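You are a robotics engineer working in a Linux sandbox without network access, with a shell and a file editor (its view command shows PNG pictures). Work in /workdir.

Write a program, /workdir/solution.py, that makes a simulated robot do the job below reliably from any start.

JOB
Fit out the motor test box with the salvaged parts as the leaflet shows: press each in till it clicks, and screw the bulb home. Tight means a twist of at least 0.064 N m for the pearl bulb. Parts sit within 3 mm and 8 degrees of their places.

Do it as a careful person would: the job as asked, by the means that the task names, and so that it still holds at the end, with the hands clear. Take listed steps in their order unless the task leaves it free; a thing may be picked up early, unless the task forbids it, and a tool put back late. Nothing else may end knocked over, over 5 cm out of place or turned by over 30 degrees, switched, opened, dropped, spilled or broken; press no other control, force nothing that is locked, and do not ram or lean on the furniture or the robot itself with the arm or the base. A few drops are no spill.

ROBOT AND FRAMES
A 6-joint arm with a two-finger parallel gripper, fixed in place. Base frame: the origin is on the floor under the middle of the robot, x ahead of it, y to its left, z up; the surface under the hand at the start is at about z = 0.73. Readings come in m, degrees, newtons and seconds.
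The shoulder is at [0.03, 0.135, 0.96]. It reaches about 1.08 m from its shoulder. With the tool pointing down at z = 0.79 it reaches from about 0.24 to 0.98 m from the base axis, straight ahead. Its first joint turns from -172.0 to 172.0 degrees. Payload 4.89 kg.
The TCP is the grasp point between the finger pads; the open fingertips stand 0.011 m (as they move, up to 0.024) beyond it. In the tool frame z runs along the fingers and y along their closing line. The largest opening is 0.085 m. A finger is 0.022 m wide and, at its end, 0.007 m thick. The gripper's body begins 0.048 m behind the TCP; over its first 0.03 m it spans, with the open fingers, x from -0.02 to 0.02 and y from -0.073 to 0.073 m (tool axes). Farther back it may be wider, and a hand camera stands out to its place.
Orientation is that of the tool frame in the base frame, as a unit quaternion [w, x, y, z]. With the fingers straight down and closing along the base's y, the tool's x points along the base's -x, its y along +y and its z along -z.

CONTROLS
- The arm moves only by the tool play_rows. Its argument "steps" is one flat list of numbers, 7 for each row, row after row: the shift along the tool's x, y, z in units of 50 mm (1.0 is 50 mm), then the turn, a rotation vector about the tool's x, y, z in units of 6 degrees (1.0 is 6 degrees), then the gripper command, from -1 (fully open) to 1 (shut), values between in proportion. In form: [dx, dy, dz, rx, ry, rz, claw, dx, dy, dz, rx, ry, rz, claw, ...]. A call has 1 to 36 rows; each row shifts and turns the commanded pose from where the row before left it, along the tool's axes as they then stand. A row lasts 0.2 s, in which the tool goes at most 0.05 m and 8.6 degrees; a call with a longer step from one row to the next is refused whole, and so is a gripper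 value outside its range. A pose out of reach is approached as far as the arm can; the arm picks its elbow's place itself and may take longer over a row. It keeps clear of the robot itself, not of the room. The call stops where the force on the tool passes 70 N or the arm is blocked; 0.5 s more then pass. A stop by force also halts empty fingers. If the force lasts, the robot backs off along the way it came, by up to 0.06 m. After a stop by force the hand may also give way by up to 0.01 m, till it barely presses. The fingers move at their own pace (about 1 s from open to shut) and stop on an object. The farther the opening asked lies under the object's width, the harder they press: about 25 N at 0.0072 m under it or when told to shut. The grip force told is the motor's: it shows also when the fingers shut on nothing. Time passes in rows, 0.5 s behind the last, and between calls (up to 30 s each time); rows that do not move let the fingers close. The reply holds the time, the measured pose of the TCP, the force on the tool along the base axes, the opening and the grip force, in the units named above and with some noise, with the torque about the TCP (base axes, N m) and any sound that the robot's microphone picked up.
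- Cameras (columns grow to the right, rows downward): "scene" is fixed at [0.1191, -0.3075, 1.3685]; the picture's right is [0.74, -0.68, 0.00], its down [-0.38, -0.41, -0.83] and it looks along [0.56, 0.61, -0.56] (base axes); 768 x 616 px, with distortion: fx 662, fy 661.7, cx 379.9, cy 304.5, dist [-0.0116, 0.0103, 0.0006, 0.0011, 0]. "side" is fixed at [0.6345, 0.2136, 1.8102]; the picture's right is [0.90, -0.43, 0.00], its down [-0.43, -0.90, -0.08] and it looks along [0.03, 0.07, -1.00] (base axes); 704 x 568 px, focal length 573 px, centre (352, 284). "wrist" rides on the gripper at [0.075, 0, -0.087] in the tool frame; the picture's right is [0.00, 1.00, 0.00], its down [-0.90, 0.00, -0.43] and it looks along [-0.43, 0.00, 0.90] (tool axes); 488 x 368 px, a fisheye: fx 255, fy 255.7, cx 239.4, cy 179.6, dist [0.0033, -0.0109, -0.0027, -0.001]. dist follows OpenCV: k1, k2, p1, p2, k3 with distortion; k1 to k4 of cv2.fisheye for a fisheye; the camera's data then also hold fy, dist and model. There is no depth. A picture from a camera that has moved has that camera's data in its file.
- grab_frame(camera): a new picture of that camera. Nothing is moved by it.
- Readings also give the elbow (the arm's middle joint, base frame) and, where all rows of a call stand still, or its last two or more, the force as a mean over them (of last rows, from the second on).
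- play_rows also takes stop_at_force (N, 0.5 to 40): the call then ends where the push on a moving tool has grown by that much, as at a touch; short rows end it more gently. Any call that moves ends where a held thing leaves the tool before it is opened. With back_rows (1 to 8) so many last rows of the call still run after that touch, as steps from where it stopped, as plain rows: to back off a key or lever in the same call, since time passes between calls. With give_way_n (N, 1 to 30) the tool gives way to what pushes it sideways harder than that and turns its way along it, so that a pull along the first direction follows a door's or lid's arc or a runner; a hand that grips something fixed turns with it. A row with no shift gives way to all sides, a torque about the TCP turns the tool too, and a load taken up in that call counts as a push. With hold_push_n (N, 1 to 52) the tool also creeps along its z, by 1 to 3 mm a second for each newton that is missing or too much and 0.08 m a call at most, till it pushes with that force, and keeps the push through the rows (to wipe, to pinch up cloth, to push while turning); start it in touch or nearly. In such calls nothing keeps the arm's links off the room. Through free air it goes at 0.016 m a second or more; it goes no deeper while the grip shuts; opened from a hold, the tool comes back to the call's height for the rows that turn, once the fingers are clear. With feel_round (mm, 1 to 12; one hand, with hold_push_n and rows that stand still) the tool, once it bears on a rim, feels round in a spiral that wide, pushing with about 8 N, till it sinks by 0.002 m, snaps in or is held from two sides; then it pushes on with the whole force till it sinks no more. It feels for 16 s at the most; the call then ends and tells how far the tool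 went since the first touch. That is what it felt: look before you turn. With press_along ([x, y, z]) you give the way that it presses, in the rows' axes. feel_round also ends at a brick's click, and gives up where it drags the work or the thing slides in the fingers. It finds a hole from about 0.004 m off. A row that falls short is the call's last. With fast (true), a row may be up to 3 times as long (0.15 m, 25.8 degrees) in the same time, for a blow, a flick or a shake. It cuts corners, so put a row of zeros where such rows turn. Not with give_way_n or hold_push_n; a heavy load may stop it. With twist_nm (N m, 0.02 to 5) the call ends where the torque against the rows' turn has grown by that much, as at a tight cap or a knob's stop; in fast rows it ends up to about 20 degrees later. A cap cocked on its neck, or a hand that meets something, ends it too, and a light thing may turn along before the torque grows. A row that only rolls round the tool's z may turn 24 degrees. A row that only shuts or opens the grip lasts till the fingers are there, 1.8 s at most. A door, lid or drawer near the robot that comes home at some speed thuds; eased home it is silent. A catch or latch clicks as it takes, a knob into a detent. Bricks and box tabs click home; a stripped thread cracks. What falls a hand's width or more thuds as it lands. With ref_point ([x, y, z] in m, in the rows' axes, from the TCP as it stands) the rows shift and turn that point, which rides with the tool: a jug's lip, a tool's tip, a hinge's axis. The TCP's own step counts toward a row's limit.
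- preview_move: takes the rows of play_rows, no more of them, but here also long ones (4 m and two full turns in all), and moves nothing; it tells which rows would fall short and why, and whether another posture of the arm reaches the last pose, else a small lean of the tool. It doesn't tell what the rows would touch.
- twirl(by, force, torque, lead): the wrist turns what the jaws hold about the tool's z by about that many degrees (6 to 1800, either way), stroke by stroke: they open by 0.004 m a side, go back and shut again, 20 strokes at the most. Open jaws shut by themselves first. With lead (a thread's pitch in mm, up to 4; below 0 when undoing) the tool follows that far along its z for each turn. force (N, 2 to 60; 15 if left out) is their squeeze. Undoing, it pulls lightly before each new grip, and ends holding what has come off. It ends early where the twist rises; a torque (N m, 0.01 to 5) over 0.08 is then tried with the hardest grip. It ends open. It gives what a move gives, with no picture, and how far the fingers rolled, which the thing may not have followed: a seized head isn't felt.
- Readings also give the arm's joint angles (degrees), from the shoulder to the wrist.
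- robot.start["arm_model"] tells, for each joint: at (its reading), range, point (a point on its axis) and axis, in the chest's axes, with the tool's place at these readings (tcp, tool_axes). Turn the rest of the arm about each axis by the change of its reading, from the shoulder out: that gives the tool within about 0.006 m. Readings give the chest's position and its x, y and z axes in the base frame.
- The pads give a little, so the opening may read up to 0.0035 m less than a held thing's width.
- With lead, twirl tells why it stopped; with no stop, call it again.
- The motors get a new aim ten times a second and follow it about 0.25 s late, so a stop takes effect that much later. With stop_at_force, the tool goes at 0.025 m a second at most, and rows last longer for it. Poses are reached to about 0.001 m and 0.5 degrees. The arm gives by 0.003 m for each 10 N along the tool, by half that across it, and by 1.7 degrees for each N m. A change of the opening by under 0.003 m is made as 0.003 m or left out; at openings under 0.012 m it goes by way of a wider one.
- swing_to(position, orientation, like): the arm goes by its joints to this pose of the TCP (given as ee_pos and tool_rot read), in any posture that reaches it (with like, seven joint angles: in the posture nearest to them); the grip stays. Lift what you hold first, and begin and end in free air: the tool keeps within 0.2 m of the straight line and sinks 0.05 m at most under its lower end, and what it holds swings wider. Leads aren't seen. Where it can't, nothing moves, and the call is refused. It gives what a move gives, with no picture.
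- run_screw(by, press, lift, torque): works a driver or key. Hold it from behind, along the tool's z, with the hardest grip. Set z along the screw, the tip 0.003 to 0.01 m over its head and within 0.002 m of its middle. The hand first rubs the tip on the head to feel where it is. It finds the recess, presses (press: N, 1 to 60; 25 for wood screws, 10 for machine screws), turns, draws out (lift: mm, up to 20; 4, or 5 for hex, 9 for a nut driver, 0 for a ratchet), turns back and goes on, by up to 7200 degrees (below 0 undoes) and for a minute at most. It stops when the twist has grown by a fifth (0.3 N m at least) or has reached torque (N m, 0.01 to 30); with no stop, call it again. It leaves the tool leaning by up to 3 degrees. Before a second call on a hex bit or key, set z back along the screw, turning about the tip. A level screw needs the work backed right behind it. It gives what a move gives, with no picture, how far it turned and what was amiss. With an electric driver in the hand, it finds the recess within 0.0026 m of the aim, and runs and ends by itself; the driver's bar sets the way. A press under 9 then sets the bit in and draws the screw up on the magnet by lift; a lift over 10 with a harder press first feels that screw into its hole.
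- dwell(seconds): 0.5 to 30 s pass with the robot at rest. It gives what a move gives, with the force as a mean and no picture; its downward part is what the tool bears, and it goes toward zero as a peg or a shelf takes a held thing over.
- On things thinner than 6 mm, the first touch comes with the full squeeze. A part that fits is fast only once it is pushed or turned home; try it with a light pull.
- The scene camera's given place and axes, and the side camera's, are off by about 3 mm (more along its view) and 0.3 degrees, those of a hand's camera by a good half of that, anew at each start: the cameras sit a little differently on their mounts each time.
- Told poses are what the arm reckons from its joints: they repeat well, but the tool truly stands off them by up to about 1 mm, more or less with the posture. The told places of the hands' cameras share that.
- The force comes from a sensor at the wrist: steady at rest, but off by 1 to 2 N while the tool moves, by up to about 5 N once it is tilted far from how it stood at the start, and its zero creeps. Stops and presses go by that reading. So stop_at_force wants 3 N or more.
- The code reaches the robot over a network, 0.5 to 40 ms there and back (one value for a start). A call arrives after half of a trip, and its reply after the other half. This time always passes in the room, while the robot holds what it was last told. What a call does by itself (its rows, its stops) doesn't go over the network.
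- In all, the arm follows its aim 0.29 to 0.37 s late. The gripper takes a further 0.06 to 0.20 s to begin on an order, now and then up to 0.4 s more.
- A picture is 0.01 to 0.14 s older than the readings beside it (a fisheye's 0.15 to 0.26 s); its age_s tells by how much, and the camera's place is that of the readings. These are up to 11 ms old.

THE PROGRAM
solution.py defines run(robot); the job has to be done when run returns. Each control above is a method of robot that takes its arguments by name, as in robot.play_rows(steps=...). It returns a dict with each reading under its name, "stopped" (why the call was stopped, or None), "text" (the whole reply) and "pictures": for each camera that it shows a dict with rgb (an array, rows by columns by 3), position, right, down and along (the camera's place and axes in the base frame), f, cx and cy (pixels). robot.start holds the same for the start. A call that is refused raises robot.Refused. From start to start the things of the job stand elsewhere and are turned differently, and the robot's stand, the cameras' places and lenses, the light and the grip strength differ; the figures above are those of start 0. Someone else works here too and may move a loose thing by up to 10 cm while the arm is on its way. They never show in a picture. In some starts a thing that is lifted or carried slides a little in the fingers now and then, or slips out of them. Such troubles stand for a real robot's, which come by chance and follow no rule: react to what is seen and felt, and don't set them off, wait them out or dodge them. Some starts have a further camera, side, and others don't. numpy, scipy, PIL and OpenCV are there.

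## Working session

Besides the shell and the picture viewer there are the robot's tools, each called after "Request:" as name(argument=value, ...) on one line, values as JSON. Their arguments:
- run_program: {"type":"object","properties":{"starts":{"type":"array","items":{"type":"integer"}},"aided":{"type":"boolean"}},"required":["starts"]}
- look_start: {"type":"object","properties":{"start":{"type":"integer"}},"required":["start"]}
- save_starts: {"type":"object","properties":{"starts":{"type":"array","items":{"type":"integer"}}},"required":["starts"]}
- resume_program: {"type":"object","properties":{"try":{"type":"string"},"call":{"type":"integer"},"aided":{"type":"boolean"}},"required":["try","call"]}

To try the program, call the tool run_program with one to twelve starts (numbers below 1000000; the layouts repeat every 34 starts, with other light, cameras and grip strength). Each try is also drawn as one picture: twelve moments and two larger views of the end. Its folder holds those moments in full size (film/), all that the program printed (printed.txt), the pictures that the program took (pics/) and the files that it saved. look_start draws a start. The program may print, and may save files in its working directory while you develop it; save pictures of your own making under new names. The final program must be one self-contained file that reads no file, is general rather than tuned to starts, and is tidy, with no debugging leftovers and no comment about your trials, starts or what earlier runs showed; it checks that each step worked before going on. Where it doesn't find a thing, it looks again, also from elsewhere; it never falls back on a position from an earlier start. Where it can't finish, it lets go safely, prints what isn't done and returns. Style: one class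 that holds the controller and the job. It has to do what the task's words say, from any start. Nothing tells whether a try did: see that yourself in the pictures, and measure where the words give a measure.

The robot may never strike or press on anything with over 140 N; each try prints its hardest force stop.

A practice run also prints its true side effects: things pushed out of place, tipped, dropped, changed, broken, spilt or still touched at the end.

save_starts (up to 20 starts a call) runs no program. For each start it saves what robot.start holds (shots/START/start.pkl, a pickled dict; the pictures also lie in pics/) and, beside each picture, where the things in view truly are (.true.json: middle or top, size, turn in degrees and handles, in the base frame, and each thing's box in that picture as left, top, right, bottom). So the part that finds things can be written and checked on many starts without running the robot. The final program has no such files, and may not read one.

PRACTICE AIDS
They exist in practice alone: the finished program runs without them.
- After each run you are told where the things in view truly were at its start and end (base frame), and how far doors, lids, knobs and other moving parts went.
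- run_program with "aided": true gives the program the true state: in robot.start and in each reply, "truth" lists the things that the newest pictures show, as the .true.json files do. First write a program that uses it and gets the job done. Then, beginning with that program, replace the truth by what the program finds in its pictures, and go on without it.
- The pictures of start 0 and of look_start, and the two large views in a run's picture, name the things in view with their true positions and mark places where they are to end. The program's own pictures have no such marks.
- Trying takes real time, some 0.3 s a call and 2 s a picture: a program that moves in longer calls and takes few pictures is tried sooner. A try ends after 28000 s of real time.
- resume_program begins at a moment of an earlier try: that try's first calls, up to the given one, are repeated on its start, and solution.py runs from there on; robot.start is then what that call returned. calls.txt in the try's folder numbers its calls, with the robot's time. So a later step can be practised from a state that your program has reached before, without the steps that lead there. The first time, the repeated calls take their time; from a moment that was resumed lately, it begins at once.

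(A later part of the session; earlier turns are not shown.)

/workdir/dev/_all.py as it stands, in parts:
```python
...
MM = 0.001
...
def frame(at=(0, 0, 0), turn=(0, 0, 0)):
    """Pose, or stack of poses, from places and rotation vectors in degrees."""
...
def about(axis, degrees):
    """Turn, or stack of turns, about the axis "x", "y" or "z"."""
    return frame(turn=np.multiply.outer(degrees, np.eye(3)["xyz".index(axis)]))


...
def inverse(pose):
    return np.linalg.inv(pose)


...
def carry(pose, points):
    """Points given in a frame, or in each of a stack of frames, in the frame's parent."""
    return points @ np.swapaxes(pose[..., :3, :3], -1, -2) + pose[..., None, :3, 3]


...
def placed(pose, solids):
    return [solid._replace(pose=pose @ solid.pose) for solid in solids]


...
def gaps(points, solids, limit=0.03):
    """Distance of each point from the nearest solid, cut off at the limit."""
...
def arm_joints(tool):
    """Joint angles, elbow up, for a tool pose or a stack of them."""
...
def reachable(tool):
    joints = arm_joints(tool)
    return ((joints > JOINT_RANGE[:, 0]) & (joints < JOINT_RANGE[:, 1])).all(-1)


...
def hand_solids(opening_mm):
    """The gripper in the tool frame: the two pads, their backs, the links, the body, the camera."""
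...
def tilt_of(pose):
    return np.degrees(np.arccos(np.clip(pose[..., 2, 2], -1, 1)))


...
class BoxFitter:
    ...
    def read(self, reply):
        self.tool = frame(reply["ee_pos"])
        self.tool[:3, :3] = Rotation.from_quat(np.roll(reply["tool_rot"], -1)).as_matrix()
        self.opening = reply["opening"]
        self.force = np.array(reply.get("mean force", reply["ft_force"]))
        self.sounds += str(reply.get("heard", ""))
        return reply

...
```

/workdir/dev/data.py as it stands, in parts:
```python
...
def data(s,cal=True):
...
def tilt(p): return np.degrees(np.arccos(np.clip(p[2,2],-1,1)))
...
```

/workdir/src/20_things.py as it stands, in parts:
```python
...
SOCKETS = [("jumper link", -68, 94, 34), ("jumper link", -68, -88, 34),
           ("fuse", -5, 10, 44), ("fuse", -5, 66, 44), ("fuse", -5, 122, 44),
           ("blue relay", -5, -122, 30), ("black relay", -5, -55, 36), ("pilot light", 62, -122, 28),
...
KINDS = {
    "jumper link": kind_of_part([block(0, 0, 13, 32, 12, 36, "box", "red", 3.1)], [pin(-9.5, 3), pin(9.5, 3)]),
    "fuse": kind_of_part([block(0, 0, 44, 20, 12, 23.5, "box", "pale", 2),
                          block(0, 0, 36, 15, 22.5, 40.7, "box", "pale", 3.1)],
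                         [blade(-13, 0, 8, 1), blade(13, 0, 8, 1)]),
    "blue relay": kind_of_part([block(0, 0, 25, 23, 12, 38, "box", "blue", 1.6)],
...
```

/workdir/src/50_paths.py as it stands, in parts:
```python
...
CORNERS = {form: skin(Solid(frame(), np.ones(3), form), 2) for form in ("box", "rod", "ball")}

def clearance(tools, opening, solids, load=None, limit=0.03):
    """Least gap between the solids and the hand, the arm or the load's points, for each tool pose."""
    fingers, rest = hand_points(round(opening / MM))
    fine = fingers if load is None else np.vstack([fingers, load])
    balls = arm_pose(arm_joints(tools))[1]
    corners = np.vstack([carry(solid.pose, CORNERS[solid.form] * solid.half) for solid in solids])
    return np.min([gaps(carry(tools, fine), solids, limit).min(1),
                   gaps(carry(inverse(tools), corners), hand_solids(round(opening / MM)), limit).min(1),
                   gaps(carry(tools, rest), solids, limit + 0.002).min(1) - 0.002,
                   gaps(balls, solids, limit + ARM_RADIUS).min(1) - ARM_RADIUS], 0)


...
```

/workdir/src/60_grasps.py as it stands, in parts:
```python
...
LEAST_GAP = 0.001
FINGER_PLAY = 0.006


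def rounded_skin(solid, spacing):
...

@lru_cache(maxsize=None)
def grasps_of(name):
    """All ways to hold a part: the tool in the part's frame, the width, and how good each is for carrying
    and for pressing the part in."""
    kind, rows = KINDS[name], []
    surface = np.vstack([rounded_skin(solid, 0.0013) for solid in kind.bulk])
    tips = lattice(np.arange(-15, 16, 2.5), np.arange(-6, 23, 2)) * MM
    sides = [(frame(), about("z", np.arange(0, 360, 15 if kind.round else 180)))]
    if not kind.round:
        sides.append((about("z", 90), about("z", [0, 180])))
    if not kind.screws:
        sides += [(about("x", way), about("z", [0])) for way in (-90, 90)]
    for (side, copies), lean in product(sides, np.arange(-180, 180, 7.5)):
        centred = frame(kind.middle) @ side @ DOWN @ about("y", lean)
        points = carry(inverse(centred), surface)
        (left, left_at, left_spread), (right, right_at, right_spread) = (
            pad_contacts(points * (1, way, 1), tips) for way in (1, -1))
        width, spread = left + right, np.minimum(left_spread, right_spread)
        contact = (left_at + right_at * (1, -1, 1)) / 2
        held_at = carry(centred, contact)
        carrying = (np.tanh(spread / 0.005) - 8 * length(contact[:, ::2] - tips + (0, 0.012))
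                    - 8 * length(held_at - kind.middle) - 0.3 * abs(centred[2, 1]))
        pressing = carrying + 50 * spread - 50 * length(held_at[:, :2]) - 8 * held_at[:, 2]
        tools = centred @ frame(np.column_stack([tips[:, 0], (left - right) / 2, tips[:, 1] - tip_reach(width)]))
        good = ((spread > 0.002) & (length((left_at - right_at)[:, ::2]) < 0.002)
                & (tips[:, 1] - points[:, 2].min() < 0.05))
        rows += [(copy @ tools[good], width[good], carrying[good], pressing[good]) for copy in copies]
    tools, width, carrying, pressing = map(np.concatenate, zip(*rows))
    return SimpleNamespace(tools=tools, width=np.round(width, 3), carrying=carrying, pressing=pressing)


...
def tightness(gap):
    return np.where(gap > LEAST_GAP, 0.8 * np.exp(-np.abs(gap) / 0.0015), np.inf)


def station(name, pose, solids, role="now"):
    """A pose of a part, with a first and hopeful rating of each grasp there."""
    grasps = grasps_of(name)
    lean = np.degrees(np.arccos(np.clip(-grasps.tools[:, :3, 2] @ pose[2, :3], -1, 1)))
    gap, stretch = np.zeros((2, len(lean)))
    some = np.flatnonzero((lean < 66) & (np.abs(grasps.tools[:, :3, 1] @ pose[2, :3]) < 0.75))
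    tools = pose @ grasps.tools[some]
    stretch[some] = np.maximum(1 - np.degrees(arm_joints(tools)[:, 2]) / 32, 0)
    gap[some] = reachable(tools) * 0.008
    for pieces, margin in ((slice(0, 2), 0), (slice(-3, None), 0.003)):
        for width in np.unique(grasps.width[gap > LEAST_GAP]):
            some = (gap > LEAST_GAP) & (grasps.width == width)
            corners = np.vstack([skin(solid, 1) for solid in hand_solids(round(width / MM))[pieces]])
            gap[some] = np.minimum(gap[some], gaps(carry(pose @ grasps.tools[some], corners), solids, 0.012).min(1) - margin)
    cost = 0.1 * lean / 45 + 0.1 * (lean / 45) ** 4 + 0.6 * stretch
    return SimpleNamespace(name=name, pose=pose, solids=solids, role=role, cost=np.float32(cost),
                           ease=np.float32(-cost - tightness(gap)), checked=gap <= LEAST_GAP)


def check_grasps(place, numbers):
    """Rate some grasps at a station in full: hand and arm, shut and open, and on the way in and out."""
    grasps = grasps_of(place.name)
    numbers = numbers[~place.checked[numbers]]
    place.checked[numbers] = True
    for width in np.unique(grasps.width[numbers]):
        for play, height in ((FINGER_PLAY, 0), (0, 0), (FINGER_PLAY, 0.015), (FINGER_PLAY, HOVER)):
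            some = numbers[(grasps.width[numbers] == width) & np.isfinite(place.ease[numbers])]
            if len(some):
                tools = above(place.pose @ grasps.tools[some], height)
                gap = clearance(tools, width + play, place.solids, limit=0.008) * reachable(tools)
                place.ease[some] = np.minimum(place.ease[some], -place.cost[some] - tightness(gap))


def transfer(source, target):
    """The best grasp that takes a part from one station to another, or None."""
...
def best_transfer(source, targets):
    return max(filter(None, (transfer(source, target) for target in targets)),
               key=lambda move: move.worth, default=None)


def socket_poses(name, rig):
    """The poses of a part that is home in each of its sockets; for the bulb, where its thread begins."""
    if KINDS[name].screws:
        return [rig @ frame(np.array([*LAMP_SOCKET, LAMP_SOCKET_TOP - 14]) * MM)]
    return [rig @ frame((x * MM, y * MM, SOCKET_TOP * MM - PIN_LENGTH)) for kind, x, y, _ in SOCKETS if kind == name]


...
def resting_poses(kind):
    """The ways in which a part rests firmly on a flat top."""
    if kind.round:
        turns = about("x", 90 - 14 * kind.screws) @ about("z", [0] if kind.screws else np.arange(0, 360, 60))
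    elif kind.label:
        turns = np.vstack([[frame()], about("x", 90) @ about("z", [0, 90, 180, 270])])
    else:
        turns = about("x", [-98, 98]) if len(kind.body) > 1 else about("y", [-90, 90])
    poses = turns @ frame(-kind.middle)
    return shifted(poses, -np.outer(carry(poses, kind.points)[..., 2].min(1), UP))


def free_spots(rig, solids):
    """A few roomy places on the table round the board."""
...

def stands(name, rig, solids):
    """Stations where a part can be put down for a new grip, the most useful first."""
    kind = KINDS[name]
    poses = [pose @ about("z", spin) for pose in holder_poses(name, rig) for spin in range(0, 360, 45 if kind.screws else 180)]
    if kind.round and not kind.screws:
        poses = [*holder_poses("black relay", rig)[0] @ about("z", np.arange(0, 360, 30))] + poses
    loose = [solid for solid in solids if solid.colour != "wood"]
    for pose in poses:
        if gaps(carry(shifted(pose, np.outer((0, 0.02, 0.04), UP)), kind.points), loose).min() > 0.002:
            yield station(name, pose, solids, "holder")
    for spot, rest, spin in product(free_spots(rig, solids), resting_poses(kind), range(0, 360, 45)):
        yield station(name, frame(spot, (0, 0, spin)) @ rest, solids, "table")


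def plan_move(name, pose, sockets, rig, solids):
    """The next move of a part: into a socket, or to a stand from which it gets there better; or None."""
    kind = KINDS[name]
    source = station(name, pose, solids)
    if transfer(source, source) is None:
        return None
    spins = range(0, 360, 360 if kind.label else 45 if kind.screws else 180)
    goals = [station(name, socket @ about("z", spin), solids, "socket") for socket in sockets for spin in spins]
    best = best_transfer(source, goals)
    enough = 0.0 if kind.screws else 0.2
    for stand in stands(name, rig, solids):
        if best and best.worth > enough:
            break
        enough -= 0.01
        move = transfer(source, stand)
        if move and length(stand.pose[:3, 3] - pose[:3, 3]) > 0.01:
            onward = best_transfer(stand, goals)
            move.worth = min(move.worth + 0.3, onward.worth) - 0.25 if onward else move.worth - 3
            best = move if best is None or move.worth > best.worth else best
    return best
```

View /workdir/pics/a.png

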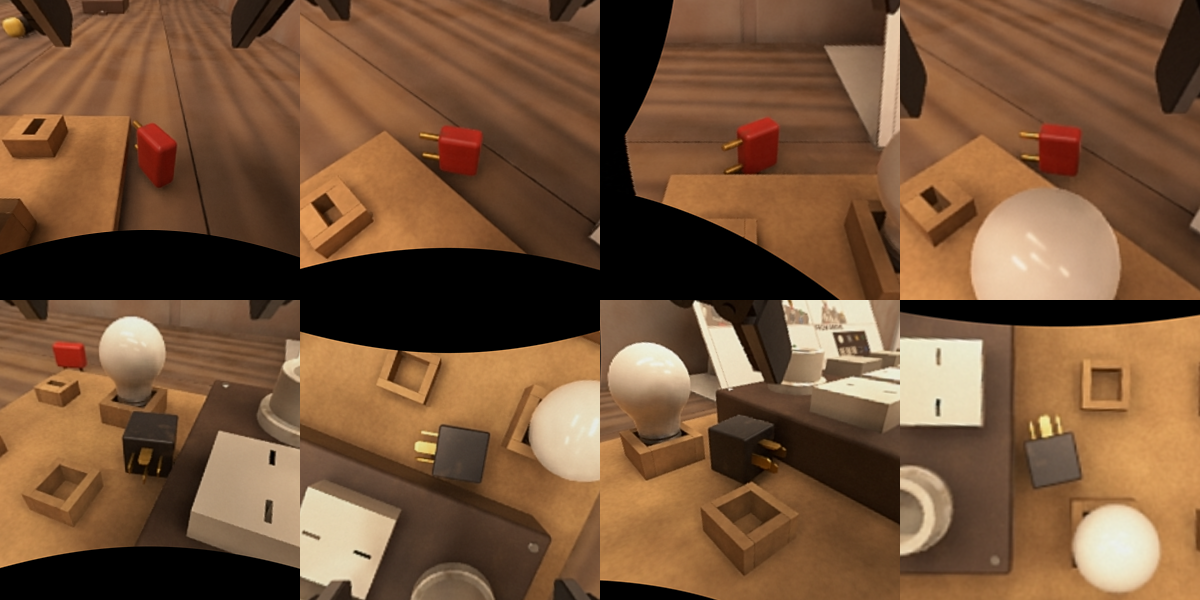

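```bash
cd /workdir && python3 - <<'EOF'
s=open('src/60_grasps.py').read()
a=s.index('def station('); 
s=s[:a]+'''def station(name, pose, solids, role="table", among=True):
    """A pose of a part, with a first and hopeful rating of each grasp there."""
    grasps = grasps_of(name)
    lean = np.degrees(np.arccos(np.clip(-grasps.tools[:, :3, 2] @ pose[2, :3], -1, 1)))
    gap, stretch = np.zeros((2, len(lean)))
    some = np.flatnonzero(among & (lean < MOST_LEAN) & (np.abs(grasps.tools[:, :3, 1] @ pose[2, :3]) < 0.75))
    tools = pose @ grasps.tools[some]
    stretch[some] = np.maximum(1 - np.degrees(arm_joints(tools)[:, 2]) / 32, 0)
    gap[some] = reachable(tools) * 0.008
    for pieces, margin in ((slice(0, 2), 0), (slice(-3, None), 0.003)):
        for width in np.unique(grasps.width[gap > LEAST_GAP]):
            some = (gap > LEAST_GAP) & (grasps.width == width)
            corners = corners_of(hand_solids(round(width / MM))[pieces])
            gap[some] = np.minimum(gap[some], gaps(carry(pose @ grasps.tools[some], corners), solids, 0.012).min(1) - margin)
    cost = 0.1 * lean / 45 + 0.1 * (lean / 45) ** 3 + 0.6 * stretch
    return SimpleNamespace(name=name, pose=pose, solids=solids, role=role, cost=np.float32(cost),
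                           ease=np.float32(-cost - tightness(gap)), checked=gap <= LEAST_GAP)


'''+s[s.index('def check_grasps('):s.index('def stands(')]+'''def table_moves(source, rig):
    """Moves that lay a part down on the table, where it is easier to take."""
    rests = resting_poses(KINDS[source.name])
    rests = rests[np.argsort(-rests[:, 2, :3] @ source.pose[2, :3])]
    for spot, rest, spin in product(free_spots(rig, source.solids), rests, (180, 135, 225, 90, 270, 45, 315, 0)):
        heading = np.degrees(np.arctan2(spot[1], spot[0]) - np.arctan2(rest[1, 2], rest[0, 2]))
        pose = frame(spot, (0, 0, heading + spin)) @ rest
        yield from filter(None, [transfer(source, station(source.name, pose, source.solids, among=np.isfinite(source.ease)))])


def plan_move(name, pose, socket, rig, solids, direct=True):
    """The next move of a part: into its socket, or to a place from which it gets there better; or None."""
    kind = KINDS[name]
    source = station(name, pose, solids)
    easiest = transfer(source, source)
    if easiest is None:
        return None
    spins = range(0, 360, 360 if kind.label else 45 if kind.screws else 180)
    goals = [station(name, socket @ about("z", spin), solids, "socket") for spin in spins]
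    best = best_transfer(source, goals) if direct else None
    enough, moves = -0.5, table_moves(source, rig)
    while not (best and best.worth > enough) and (move := next(moves, None)):
        onward = best_transfer(station(name, move.target.pose, solids), goals)
        move.worth = min(move.worth, onward.worth) - 0.4 if onward else move.worth - 3 - tilt_of(move.target.pose) / 90
        best = move if best is None or move.worth > best.worth else best
        enough -= 0.07
    return best


'''
s=s.replace("FINGER_PLAY = 0.006\n","FINGER_PLAY = 0.006\nMOST_LEAN = 70\n")
s=s.replace('''    easiest = transfer(source, source)
    if easiest is None:
''','''    if transfer(source, source) is None:
''')
s=s.replace("return SimpleNamespace(tools=tools, width","return SimpleNamespace(tools=np.float32(tools), width")
s=s.replace("@lru_cache(maxsize=None)\ndef grasps_of","@lru_cache(maxsize=2)\ndef grasps_of")
open('src/60_grasps.py','w').write(s)
s=open('src/50_paths.py').read()
s=s.replace('''def clearance(''','''def corners_of(solids):
    return np.vstack([carry(solid.pose, CORNERS[solid.form] * solid.half) for solid in solids])


def clearance(''',1).replace('''    corners = np.vstack([carry(solid.pose, CORNERS[solid.form] * solid.half) for solid in solids])
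''','').replace("carry(inverse(tools), corners)","carry(inverse(tools), corners_of(solids))")
open('src/50_paths.py','w').write(s)
s=open('src/20_things.py').read()
s=s.replace('("fuse", -5, 10, 44), ("fuse", -5, 66, 44)','("fuse", -5, 66, 44), ("fuse", -5, 10, 44)')
open('src/20_things.py','w').write(s)
EOF
cat > dev/t20.py <<'EOF'
from data import *
from multiprocessing import Pool
R0=pickle.load(open('dev/fit2.pkl','rb'))
def one(s):
    d=data(s); rs=[dict(r) for r in R0 if r['s']==s]; line=''; t0=time.time()
    for name in KINDS:
        for r,sock in zip([r for r in rs if r['kind']==name],socket_poses(name,d.rig)):
            l=' '+name[:3]
            for step in range(4):
                sol=d.fixed+[x for o in rs if o is not r for x in placed(o['pose'],KINDS[o['kind']].bulk)]
                m=plan_move(name,r['pose'],sock,d.rig,sol)
                if m is None: l+='!NONE'; break
                a,b=180-tilt(r['pose']@m.grasp),180-tilt(m.target.pose@m.grasp); r['pose']=m.target.pose
                l+=('%.1f'%m.worth if m.target.role=='socket' else 'T')+'(%d,%d)'%(a,b)
                if m.target.role=='socket': break
            r['pose']=sock
            if step or m is None or m.worth<-.3: line+=l
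    return '%d %.0fs'%(s,time.time()-t0)+line
if __name__=='__main__':
    print('\n'.join(Pool(2).map(one,list(map(int,sys.argv[1:])) or range(34),1)))
EOF
export OMP_NUM_THREADS=1 OPENBLAS_NUM_THREADS=1; time python3 dev/t20.py
```

```text
0 11s jum-0.6(23,67) fusT(1,0)-0.7(67,30) blaT(15,15)0.2(37,52)
1 15s jumT(1,0)-0.4(52,37) fusT(5,7)-0.7(67,30) fusT(8,7)-0.7(67,30) fusT(37,44)-0.7(67,30)
2 10s jumT(1,0)-0.4(52,37) fus-0.8(38,60) blaT(0,0)0.2(37,52)
3 12s jumT(0,0)-0.4(22,67) fus-0.9(38,59) fus-0.9(31,67) fusT(24,14)-0.7(67,30)
4 13s jumT(1,0)-0.4(22,67) fusT(37,44)-0.7(67,30) fusT(0,0)-0.7(67,30)
5 13s fusT(1,0)-0.7(67,30) fusT(1,0)-0.7(67,30) bluT(0,0)0.1(37,52) gre-0.5(46,45)
6 11s jum-0.4(31,60) fus-0.8(38,60) fusT(0,0)-0.7(67,30) fus-0.7(68,30) blu-0.5(44,45)
7 14s fusT(10,15)-0.7(67,30) fus-0.8(38,60) fus-0.8(30,67) bluT(7,7)0.2(45,45) blaT(0,0)0.2(37,52) pilT(12,15)-0.2(60,30)
8 11s fus-0.8(39,59) greT(19,0)0.4(44,45)
9 10s jum!NONE jumT(1,0)-0.4(30,60)
10 12s fusT(3,0)-0.7(67,30) fusT(0,0)-0.7(67,30) fus!NONE pilT(5,15)-0.2(60,30)
11 13s jumT(7,7)-0.4(22,67) fusT(1,0)-0.7(67,30) fus!NONE pil-0.3(22,67) greT(10,33)-0.2(46,45)
12 13s jumT(0,0)-0.4(30,59) fusT(31,7)-0.7(67,30) fus-1.0(37,59) greT(14,21)0.4(52,37)
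13 13s jum-0.4(30,59) fusT(0,0)-0.7(67,30) fusT(0,0)-0.7(67,30) fus-1.0(38,59)
14 8s fus-0.3(1,52)
15 12s fusT(14,14)-0.7(67,30)
16 12s jum-0.4(53,37) fusT(1,0)-0.7(67,30) fus!NONE
17 10s fus-0.7(67,30)
18 12s jum-0.5(31,59) fus-0.8(38,59) fusT(0,0)-0.7(67,30)
19 12s fusT(21,15)-0.7(67,30)
20 13s fusT(0,0)-0.7(67,30) fus-0.7(29,67) greT(30,30)0.4(45,45)
21 16s fusT(0,0)-0.7(67,30) fusT(44,37)-0.7(67,30) yelT(15,16)0.2(37,52) greT(22,26)0.4(45,45)
22 11s
23 9s fus-0.8(38,59) fusT(0,0)-0.7(67,30)
24 14s jumT(1,0)-0.4(22,67) fusT(16,15)-0.7(67,30) fus-0.4(1,67) yelT(13,21)0.1(44,45)
25 23s fusT(8,0)-0.7(67,30) fus-0.7(37,60) fusT(0,0)-0.7(67,30) yelT(1,30)0.2(44,45)
26 13s jumT(1,0)-0.4(30,59) fus-0.8(68,30) pilT(13,15)-0.2(60,30)
27 13s jum-0.4(31,59) fus-0.5(1,59) fus-0.8(38,59) fusT(0,0)-0.7(67,30) bla!NONE
28 14s fusT(44,37)-0.7(67,30) bluT(6,7)0.2(45,45)
29 11s fus-1.1(45,60)
30 12s fus-0.8(38,59)
31 11s jumT(0,0)-0.4(52,37) pil-0.4(23,67)
32 13s jumT(0,0)-0.4(22,67) fusT(11,10)-0.7(67,30) fus-1.0(53,45) greT(37,39)0.4(45,45)
33 12s fusT(0,0)-0.7(67,30) fus!NONE greT(22,0)0.4(52,37)
real	3m35.185s
user	6m55.653s
sys	0m4.828s
```

```bash
cd /workdir && python3 - <<'EOF'
s=open('src/60_grasps.py').read()
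s=s.replace('''        turns = about("x", [-98, 98]) if len(kind.body) > 1 else about("y", [-90, 90])
''','''        side, end = (98, 103) if len(kind.body) > 1 else (90, 90)
        turns = np.vstack([about("x", [-side, side]), about("y", [-end, end])])
''')
open('src/60_grasps.py','w').write(s)
EOF
export OMP_NUM_THREADS=1 OPENBLAS_NUM_THREADS=1; time python3 dev/t20.py 10 11 16 33 3 0; sed -n 1,30p runs/008_start0/calls.txt 2>/dev/null | cut -c1-200; ls runs | head -50; grep -h "first touch" runs/00[2-7]*/printed.txt | head -5 | cut -c1-600
```

```text
10 15s fusT(3,0)-0.7(67,30) fusT(0,0)-0.7(67,30) fusT(16,17)-0.1(35,67) pilT(5,15)-0.2(60,30)
11 14s jumT(7,7)-0.4(22,67) fusT(1,0)-0.7(67,30) fusT(19,19)-0.1(35,67) pil-0.3(22,67) greT(10,33)-0.2(46,45)
16 12s jum-0.4(53,37) fusT(1,0)-0.7(67,30) fusT(1,2)-0.1(50,52)
33 14s fusT(0,0)-0.7(67,30) fusT(2,2)-0.1(50,52) greT(22,0)0.4(52,37)
3 13s jumT(0,0)-0.4(22,67) fus-0.9(38,59) fus-0.9(31,67) fusT(13,60)-0.1(35,67)
0 12s jum-0.6(23,67) fusT(1,0)-0.7(67,30) blaT(15,15)0.2(37,52)
1 4.1 s play_rows
2 4.1 s grab_frame
3 7.4 s play_rows
4 7.4 s grab_frame
5 10.8 s play_rows
6 10.8 s grab_frame
7 14.3 s play_rows
8 14.3 s grab_frame
9 17.7 s play_rows
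10 17.7 s grab_frame
11 19.6 s play_rows
12 19.6 s grab_frame
13 21.4 s play_rows
14 21.4 s grab_frame
15 23.4 s play_rows
16 23.4 s grab_frame
17 25.5 s play_rows
18 25.5 s grab_frame
19 27.5 s play_rows
20 27.5 s grab_frame
21 29.8 s play_rows
22 29.8 s grab_frame
23 31.8 s play_rows
24 31.8 s grab_frame
25 33.6 s play_rows
26 33.6 s grab_frame
27 36.0 s play_rows
28 36.0 s grab_frame
29 40.5 s play_rows
30 40.5 s grab_frame
003_start7
004_start0
005_start0
006_start4
007_start2
007_start3
007_start4
008_start0
008_start25
009_start1
009_start10
009_start11
009_start12
009_start2
009_start3
009_start4
009_start5
009_start6
009_start7
009_start8
009_start9
010_start13
010_start14
010_start15
010_start16
010_start17
010_start18
010_start19
010_start20
010_start21
010_start22
010_start23
010_start24
011_start26
011_start27
011_start28
011_start29
011_start30
011_start31
011_start32
011_start33
{'stopped': 'stopped in row 10: it sank and bears again, or is held from two sides; the commanded pose is now the measured one', 'time': 82.6, 'ee_pos': [0.5522, 0.2825, 0.8241], 'tool_rot': [0.001, 0.706, 0.708, 0.0], 'ft_force': [-0.2, 0.7, 2.7], 'mean force': [-1.7, 0.56, 9.0], 'ft_torque': [0.01, -0.03, 0.0], 'opening': 0.0129, 'grip_force': 30.0, 'the tool went since the first touch': [-0.0006, 0.0004, -0.0103], 'heard': 'snap', 'stopped in row 10': 'it sank and bears again, or is held from two sides; the commanded pose is now the measured one'} [  0.2   1.5 -11.4]
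{'stopped': 'stopped in row 10: it sank and bears again, or is held from two sides; the commanded pose is now the measured one', 'time': 154.4, 'ee_pos': [0.6155, 0.3801, 0.8293], 'tool_rot': [-0.001, 0.0, 1.0, 0.0], 'ft_force': [0.2, 0.1, 1.6], 'mean force': [-1.85, -0.88, 10.81], 'ft_torque': [0.01, 0.05, 0.03], 'opening': 0.015, 'grip_force': 29.9, 'the tool went since the first touch': [-0.0003, -0.0001, -0.0097], 'heard': 'snap', 'stopped in row 10': 'it sank and bears again, or is held from two sides; the commanded pose is now the measured one'} [  0.5   1.1 -11. ]
{'stopped': 'stopped in row 10: it sank and bears again, or is held from two sides; the commanded pose is now the measured one', 'time': 229.2, 'ee_pos': [0.6158, 0.2481, 0.8252], 'tool_rot': [0.0, 0.001, 1.0, 0.003], 'ft_force': [-0.8, -1.0, 3.4], 'mean force': [-1.6, -0.36, 10.59], 'ft_torque': [0.05, -0.1, 0.01], 'opening': 0.0228, 'grip_force': 30.1, 'the tool went since the first touch': [-0.0006, 0.0001, -0.0116], 'heard': 'snap', 'stopped in row 10': 'it sank and bears again, or is held from two sides; the commanded pose is now the measured one'} [  0.8   1.1 -12. ]
{'stopped': 'stopped in row 10: it sank and bears again, or is held from two sides; the commanded pose is now the measured one', 'time': 304.3, 'ee_pos': [0.6154, 0.3154, 0.8264], 'tool_rot': [-0.002, 0.003, 1.0, -0.002], 'ft_force': [1.2, 0.4, 1.0], 'mean force': [-1.48, -0.72, 10.2], 'ft_torque': [0.05, -0.01, 0.0], 'opening': 0.0289, 'grip_force': 29.8, 'the tool went since the first touch': [0.0, 0.0002, -0.0084], 'heard': 'snap', 'stopped in row 10': 'it sank and bears again, or is held from two sides; the commanded pose is now the measured one'} [  0.4   1.4 -12.4]
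{'stopped': 'stopped in row 10: it sank and bears again, or is held from two sides; the commanded pose is now the measured one', 'time': 379.6, 'ee_pos': [0.6823, 0.2481, 0.8204], 'tool_rot': [-0.003, 0.007, 1.0, 0.0], 'ft_force': [-0.6, -0.6, 2.9], 'mean force': [-1.68, 0.13, 10.33], 'ft_torque': [0.06, -0.05, 0.02], 'opening': 0.0241, 'grip_force': 30.0, 'the tool went since the first touch': [-0.0007, 0.0003, -0.0113], 'heard': 'snap', 'stopped in row 10': 'it sank and bears again, or is held from two sides; the commanded pose is now the measured one'} [  0.3   1.1 -12.8]
real	0m41.480s
user	1m18.637s
sys	0m1.218s
```

```bash
cd /workdir && python3 - <<'EOF'
import json
t=json.load(open('shots/0/pics/000_scene.true.json'))
for x in t['things'][:9]: print(x)
EOF
for f in runs/00[3-7]*/printed.txt; do echo == $f; head -c 1800 $f; done
```

```text
{'name': 'porcelain fuse', 'centre': [0.817, 0.062, 0.741], 'size': [0.02, 0.044, 0.041], 'yaw': -3.0, 'tilt': 100, 'foot_top_z': [0.728, 0.754], 'box': [547, 362, 582, 386]}
{'name': 'porcelain fuse', 'centre': [0.479, 0.613, 0.752], 'size': [0.02, 0.044, 0.041], 'yaw': -131.0, 'tilt': 103, 'foot_top_z': [0.726, 0.778], 'box': [152, 289, 183, 317]}
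{'name': 'porcelain fuse', 'centre': [0.811, -0.037, 0.75], 'size': [0.02, 0.044, 0.041], 'yaw': 12.0, 'tilt': 0, 'foot_top_z': [0.73, 0.771], 'box': [606, 387, 643, 421]}
{'name': 'black relay', 'centre': [0.707, 0.473, 0.756], 'size': [0.029, 0.029, 0.04], 'yaw': 25.0, 'tilt': 90, 'foot_top_z': [0.742, 0.771], 'box': [315, 269, 340, 293]}
{'name': 'blue relay', 'centre': [0.742, -0.086, 0.742], 'size': [0.023, 0.025, 0.038], 'yaw': -4.0, 'tilt': 90, 'foot_top_z': [0.73, 0.755], 'box': [614, 442, 650, 475]}
{'name': 'grey capacitor', 'centre': [0.705, 0.574, 0.776], 'size': [0.034, 0.034, 0.068], 'yaw': -144.0, 'tilt': 0, 'foot_top_z': [0.742, 0.81], 'box': [279, 232, 300, 271]}
{'name': 'yellow capacitor', 'centre': [0.679, 0.088, 0.768], 'size': [0.026, 0.026, 0.056], 'yaw': 60.0, 'tilt': 35, 'foot_top_z': [0.735, 0.801], 'box': [474, 373, 504, 414]}
{'name': 'green pilot light', 'centre': [0.551, 0.532, 0.757], 'size': [0.024, 0.024, 0.046], 'yaw': -9.0, 'tilt': 63, 'foot_top_z': [0.733, 0.781], 'box': [220, 292, 242, 317]}
{'name': 'red jumper link', 'centre': [0.635, 0.634, 0.736], 'size': [0.032, 0.013, 0.036], 'yaw': 24.0, 'tilt': 90, 'foot_top_z': [0.73, 0.743], 'box': [229, 265, 253, 280]}
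== runs/004_start0/printed.txt
/workdir/runs/004_start0 2
dict_keys(['stopped', 'text', 'time', 'ee_pos', 'tool_rot', 'ft_force', 'ft_torque', 'opening', 'grip_force', 'joint angles', 'elbow', 'chest position', 'chest axes', 'truth', 'pictures', 'arm_model'])
[{'name': 'porcelain fuse', 'centre': [0.817, 0.062, 0.741], 'size': [0.02, 0.044, 0.041], 'yaw': -3.0, 'tilt': 100, 'foot_top_z': [0.728, 0.754]}, {'name': 'porcelain fuse', 'centre': [0.479, 0.613, 0.752], 'size': [0.02, 0.044, 0.041], 'yaw': -131.0, 'tilt': 103, 'foot_top_z': [0.726, 0.778]}, {'name': 'porcelain fuse', 'centre': [0.811, -0.037, 0.75], 'size': [0.02, 0.044, 0.041], 'yaw': 12.0, 'tilt': 0, 'foot_top_z': [0.73, 0.771]}, {'name': 'black relay', 'centre': [0.707, 0.473, 0.756], 'size': [0.029, 0.029, 0.04], 'yaw': 25.0, 'tilt': 90, 'foot_top_z': [0.742, 0.771]}, {'name': 'blue relay', 'centre': [0.742, -0.086, 0.742], 'size': [0.023, 0.025, 0.038], 'yaw': -4.0, 'tilt': 90, 'foot_top_z': [0.73, 0.755]}, {'name': 'grey capacitor', 'centre': [0.705, 0.574, 0.776], 'size': [0.034, 0.034, 0.068], 'yaw': -144.0, 'tilt': 0, 'foot_top_z': [0.742, 0.81]}, {'name': 'yellow capacitor', 'centre': [0.679, 0.088, 0.768], 'size': [0.026, 0.026, 0.056], 'yaw': 60.0, 'tilt': 35, 'foot_top_z': [0.735, 0.801]}, {'name': 'green pilot light', 'centre': [0.551, 0.532, 0.757], 'size': [0.024, 0.024, 0.046], 'yaw': -9.0, 'tilt': 63, 'foot_top_z': [0.733, 0.781]}, {'name': 'red jumper link', 'centre': [0.635, 0.634, 0.736], 'size': [0.032, 0.013, 0.036], 'yaw': 24.0, 'tilt': 90, 'foot_top_z': [0.73, 0.743]}, {'name': 'red jumper link', 'centre': [0.476, 0.07, 0.748], 'size': [0.032, 0.013, 0.036], 'yaw': -57.0, 'tilt': 0, 'foot_top_z': [0.73, 0.766]}, {'name': 'pearl bulb', 'centre': [0.75, 0.485, 0.778], 'size': [0.045, 0.045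, 0.072], 'yaw': -90.0, 'tilt== runs/005_start0/printed.txt
[0.0002 0.0001 0.    ] [0. 0. 0.] [ 13.3988  19.1255  92.732  111.8575  90.      13.3988] [13.4, 19.1, 0.0, 92.8, 111.9, 90.0, 13.4]
[-0.0003  0.0003  0.    ] [ 0.    -0.077  0.   ] [15.7798 45.4289 58.7789 84.9795 84.683  14.8785] [15.8, 45.4, 0.0, 58.8, 85.0, 84.7, 14.9]
[ 0.0005 -0.0002  0.0001] [ 0.    -0.077  0.   ] [ 5.2333 38.3489 71.0405 89.5429 88.2189  4.9217] [5.2, 38.3, 0.0, 71.1, 89.6, 88.3, 4.9]
[ 0.      0.0004 -0.0004] [-0.3897 -0.0149 -0.1969] [ 15.5701  27.2873  87.17   111.3712  99.5095 -74.3359] [15.6, 27.2, 0.0, 87.3, 111.5, 99.5, -74.4]
[0.0002 0.0005 0.0001] [0.3606 0.084  0.246 ] [ 29.1791  42.9446  69.6561 100.0753 111.9142 -58.2205] [29.2, 42.9, 0.0, 69.7, 100.1, 112.0, -58.2]
[ 0.      0.0002 -0.0001] [-0.0808  0.1467 -0.0071] [  9.6301  24.0467  93.458  119.3004  80.0115  99.787 ] [9.6, 24.0, 0.0, 93.5, 119.3, 80.0, 99.8]
[-0.0005 -0.0001  0.0002] [ 0.0175 -0.0127 -0.0791] [ -7.3979  23.6719 104.8547 125.0735  65.2372  81.7609] [-7.4, 23.7, 0.0, 104.8, 125.0, 65.3, 81.7]
[-0.0001  0.0003  0.0004] [0.2223 0.1507 0.0447] [  18.5085   15.0092  110.8888  148.4183  101.5042 -153.7939] [18.6, 15.0, 0.0, 110.8, 148.4, 101.6, -153.7]
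[-0.0078 -0.0214  0.0063] [ 0.5267 -3.9063  1.2608] [29.945  73.3645  6.9586 59.2239 90.589   1.1906] [29.9, 73.6, 0.0, 6.5, 58.9, 90.6, 1.2]
[ 0.001  -0.0001  0.0013] [ 0.1547 -0.0489 -0.186 ] [-14.1972  38.0504  75.0088  88.9035  83.5531  14.2017] [-14.2, 38.0, 0.0, 75.1, 89.0, 83.6, 14.3]
[0.0001 0.0002 0.0002] [0.1146 0.3438 0.2292] [-10.9201  22.8148 102.321  124.8196  90.177  -10.6905] [-10.9, 22.8, 0.0, 102.4, 124.9, 90.1, -10.7]
[-0.0005 -0.0006 -0.    ] [-0.1146 -0.3438 -0.1146] [ 31.2574  46.561   62.4114 109.3258  90.0801  31.1426] [31.3, 46.6, 0.0, 62.3, 109.2, 90.1, 31.1]
== runs/006_start4/printed.txt
[0.5752 0.0815 1.0902] [-0.002, 0.002, 1.0, -0.001]
[0.5749 0.0816 1.09  ] [0.002, 0.001, 1.0, -0.002]
[0.5745 0.0816 1.0899] [0.002, 0.002, 1.0, 0.0]
[0.5748 0.0812 1.0903] [0.0, 0.001, 1.0, 0.001]
[0.5752 0.0818 1.0901] [-0.001, 0.002, 1.0, 0.0]
[0.575  0.0816 1.0904] [-0.001, -0.001, 1.0, -0.002]
===== {'name': 'red jumper link', 'centre': [0.445, 0.255, 0.748], 'size': [0.032, 0.013, 0.036], 'yaw': -131.0, 'tilt': 0, 'foot_top_z': [0.73, 0.766]}
{'stopped': None, 'time': 19.7, 'ee_pos': [0.4446, 0.2551, 0.7748], 'tool_rot': [0.002, -0.414, 0.91, 0.001], 'ft_force': [-0.4, 0.3, 0.5], 'mean force': [-0.31, 0.12, 0.36], 'ft_torque': [-0.05, -0.06, 0.01], 'opening': 0.0133, 'grip_force': 29.8}
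[{'name': 'red jumper link', 'centre': [0.551, 0.281, 0.814], 'size': [0.032, 0.013, 0.036], 'yaw': 90.0, 'tilt': 1, 'foot_top_z': [0.795, 0.832]}]
STOP stopped in row 5: the force on the tool changed by as much as was asked; the commanded pose now lies on the row's line, as far along as the tool got
(3, 0, 0) [2.8 0.3 0.3] [-0.3, -0.2, 0.9] [0.02, -0.05, 0.01] None
STOP stopped in row 6: the force on the tool changed by as much as was asked; the commanded pose now lies on the row's line, as far along as the tool got
(2, 0, 0) [ 2.2 -0.4  0.4] [-0.1, -0.1, 0.4] [0.03, -0.04, 0.01] None
STOP stopped in row 6: the force on the tool changed by as much as was asked; the commanded pose now lies on the row's line, as far along as the tool got
(1, 0, 0) [1.2 0.5 0.1] [-0.4, -0.1, -0.1] [0.06, -0.02, 0.01] None
STOP stopped in row 5: the force on the tool changed by as much as was asked; the commanded pose now lies on the row's line, as far along as the tool got
(0, 0, 0) [-0.1 -1.   0.5] [-0.3, -0.1, -0.1] [0.03, -0.05, 0.0] None
STOP stopped in row 6: the force on the tool changed by as== runs/007_start2/printed.txt
Thu Dec 24 01:44:52 2026
==== {'name': 'blue relay', 'centre': [0.769, -0.265, 0.749], 'size': [0.023, 0.025, 0.038], 'yaw': -9.0, 'tilt': 0, 'foot_top_z': [0.73, 0.768]}
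180 {'stopped': None, 'time': 39.9, 'ee_pos': [0.6177, -0.0546, 0.8373], 'ft_force': [0.2, 0.8, -0.1], 'mean force': [-0.65, 0.61, 7.45], 'ft_torque': [-0.08, 0.03, 0.0], 'opening': 0.0227, 'grip_force': 36.9, 'the tool went since the first touch': [0.0033, -0.0028, -0.0001]} [ 2.7 -2.6  0.1] ([0.619, -0.055, 0.81], 89.0, 1)
90 {'stopped': 'stopped in row 10: it sank and bears again, or is held from two sides;', 'time': 62.0, 'ee_pos': [0.6144, -0.0545, 0.837], 'ft_force': [1.3, -0.3, 1.9], 'mean force': [-0.55, 0.09, 7.91], 'ft_torque': [0.07, 0.07, 0.0], 'opening': 0.0227, 'grip_force': 37.0, 'the tool went since the first touch': [-0.0008, -0.0029, -0.0001]} [-0.6 -2.5 -0.2] ([0.615, -0.055, 0.81], 1.0, 0)
12 {'stopped': 'stopped in row 10: it sank and bears again, or is held from two sides;', 'time': 83.8, 'ee_pos': [0.6162, -0.0499, 0.8364], 'ft_force': [0.0, -0.7, 2.1], 'mean force': [-0.34, 0.99, 7.77], 'ft_torque': [0.0, -0.02, -0.02], 'opening': 0.0227, 'grip_force': 36.7, 'the tool went since the first touch': [0.0012, 0.0023, -0.0006]} [ 1.2  2.1 -0.8] ([0.615, -0.051, 0.809], -81.0, 3)
0 {'stopped': 'stopped in row 10: it sank and bears again, or is held from two sides;', 'time': 91.2, 'ee_pos': [0.6155, -0.0521, 0.8249], 'ft_force': [0.5, 0.2, 1.2], 'mean force': [0.19, -0.51, 9.23], 'ft_torque': [0.03, -0.06, 0.0], 'opening': 0.0227, 'grip_force': 36.7, 'the tool went since the first touch': [0.0003, 0.0, -0.0087], 'heard': 'snap'} [  0.5  -0.1 -12.3] ([0.615, -0.052, 0.798], -90.0, 0)
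([0.615, -0.052, 0.798], -90.0, 0)
==== {'name': 'yellow capacitor', 'centre': [0.752, -0.135, 0.77], 's== runs/007_start3/printed.txt
Thu Dec 24 01:44:51 2026
==== {'name': 'pearl bulb', 'centre': [0.7, 0.535, 0.778], 'size': [0.045, 0.045, 0.072], 'yaw': -90.0, 'tilt': 0, 'foot_top_z': [0.742, 0.813]}
{'stopped': None, 'time': 7.9, 'ee_pos': [0.7008, 0.5349, 0.8048], 'ft_force': [-0.7, 0.4, 0.5], 'mean force': [-0.35, -0.34, 0.29], 'ft_torque': [-0.04, -0.04, 0.01], 'opening': 0.0439, 'grip_force': 10.5}
([0.682, 0.424, 0.843], -160.0, 1)
STOP stopped in row 10: the force on the tool changed by as much as was asked; the commanded pose now lies on the row's line, as far along as the tool got
{'stopped': 'stopped in row 10: the force on the tool changed by as much as was ask', 'time': 15.9, 'ee_pos': [0.6819, 0.4251, 0.8543], 'ft_force': [-0.1, -0.1, 0.2], 'ft_torque': [0.06, -0.06, 0.02], 'opening': 0.0439, 'grip_force': 10.4} [ -0.1   0.1 -13.7] ([0.682, 0.425, 0.827], -160.0, 0)
0.075 time: 78.9 {'stopped': 'the twist at the wrist rose to the torque asked for'} {'stopped': 'the twist at the wrist rose to the torque asked for', 'time': 78.9, 'ee_pos': [0.6816, 0.425, 0.8493], 'ft_force': [0.9, -0.2, 1.0], 'mean force': [0.71, -0.27, 0.73], 'ft_torque': [0.03, 0.11, 0.0], 'opening': 0.0636, 'grip_force': 0.1, 'fingers rolled': 691.0, 'strokes': 7} [ -0.4   0.  -18.7] ([0.682, 0.425, 0.82], -147.0, 0)
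0.075 time: 92.3 {'stopped': 'the twist at the wrist rose to the torque asked for'} {'stopped': 'the twist at the wrist rose to the torque asked for', 'time': 92.3, 'ee_pos': [0.6812, 0.425, 0.8498], 'ft_force': [-0.1, -0.5, -0.6], 'mean force': [0.0, -0.5, -0.46], 'ft_torque': [0.05, 0.0, 0.0], 'opening': 0.0644, 'grip_force': 0.0, 'fingers rolled': 0.0, 'strokes': 2} [ -0.8   0.  -18.2] ([0.682, 0.425, 0.82], -150.0, 0)
0.12 time: 105.9 {'stopped': 'the twist at the wrist rose to the torque asked for'} == runs/007_start4/printed.txt
Thu Dec 24 01:44:53 2026
==== {'name': 'red jumper link', 'centre': [0.445, 0.255, 0.748], 'size': [0.032, 0.013, 0.036], 'yaw': -131.0, 'tilt': 0, 'foot_top_z': [0.73, 0.766]}
{'stopped': None, 'time': 7.9, 'ee_pos': [0.4536, 0.2469, 0.7687], 'ft_force': [-1.9, -2.1, 1.0], 'mean force': [-2.03, -1.79, 0.97], 'ft_torque': [0.2, -0.27, -0.27], 'opening': 0.032, 'grip_force': 29.9}
([0.444, 0.255, 0.748], -131.0, 0)
STOP stopped in row 6: the force on the tool changed by as much as was asked; the commanded pose now lies on the row's line, as far along as the tool got
stood ([0.439, 0.239, 0.736], -91.0, 90)
([0.439, 0.239, 0.736], -91.0, 90)
{'stopped': None, 'time': 38.5, 'ee_pos': [0.5629, 0.2847, 0.8152], 'ft_force': [-6.9, -1.1, 8.7], 'mean force': [-1.81, -1.47, 7.49], 'ft_torque': [0.17, -0.02, -0.12], 'opening': 0.0, 'grip_force': 19.9, 'the tool went since the first touch': [-0.0011, 0.0033, -0.0001]} [ -0.8   2.7 -14.5]
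([0.439, 0.239, 0.736], -91.0, 90)
==== {'name': 'porcelain fuse', 'centre': [0.61, 0.155, 0.764], 'size': [0.02, 0.044, 0.041], 'yaw': -90.0, 'tilt': 0, 'foot_top_z': [0.744, 0.785]}
{'stopped': None, 'time': 51.3, 'ee_pos': [0.6102, 0.1702, 0.7927], 'ft_force': [1.7, 2.0, 3.6], 'mean force': [1.1, 1.83, 2.44], 'ft_torque': [-0.27, 0.06, -0.07], 'opening': 0.036, 'grip_force': 29.8}
([0.61, 0.155, 0.765], -90.0, 0)
STOP stopped in row 2: the force on the tool changed by as much as was asked; the commanded pose now lies on the row's line, as far along as the tool got
stood ([0.401, 0.046, 0.74], 91.0, 98)
([0.783, 0.128, 0.74], 13.0, 98)
{'stopped': None, 'time': 85.2, 'ee_pos': [0.6143, 0.3964, 0.8158], 'ft_force': [-3.2, -3.6, 8.6], 'mean force': [0.1, 0.23, 6.07], 'ft_torque': [-0.41, 0.1, -0.13], 'opening': 0.0, 'grip_force': 20.2, 'the tool w
```

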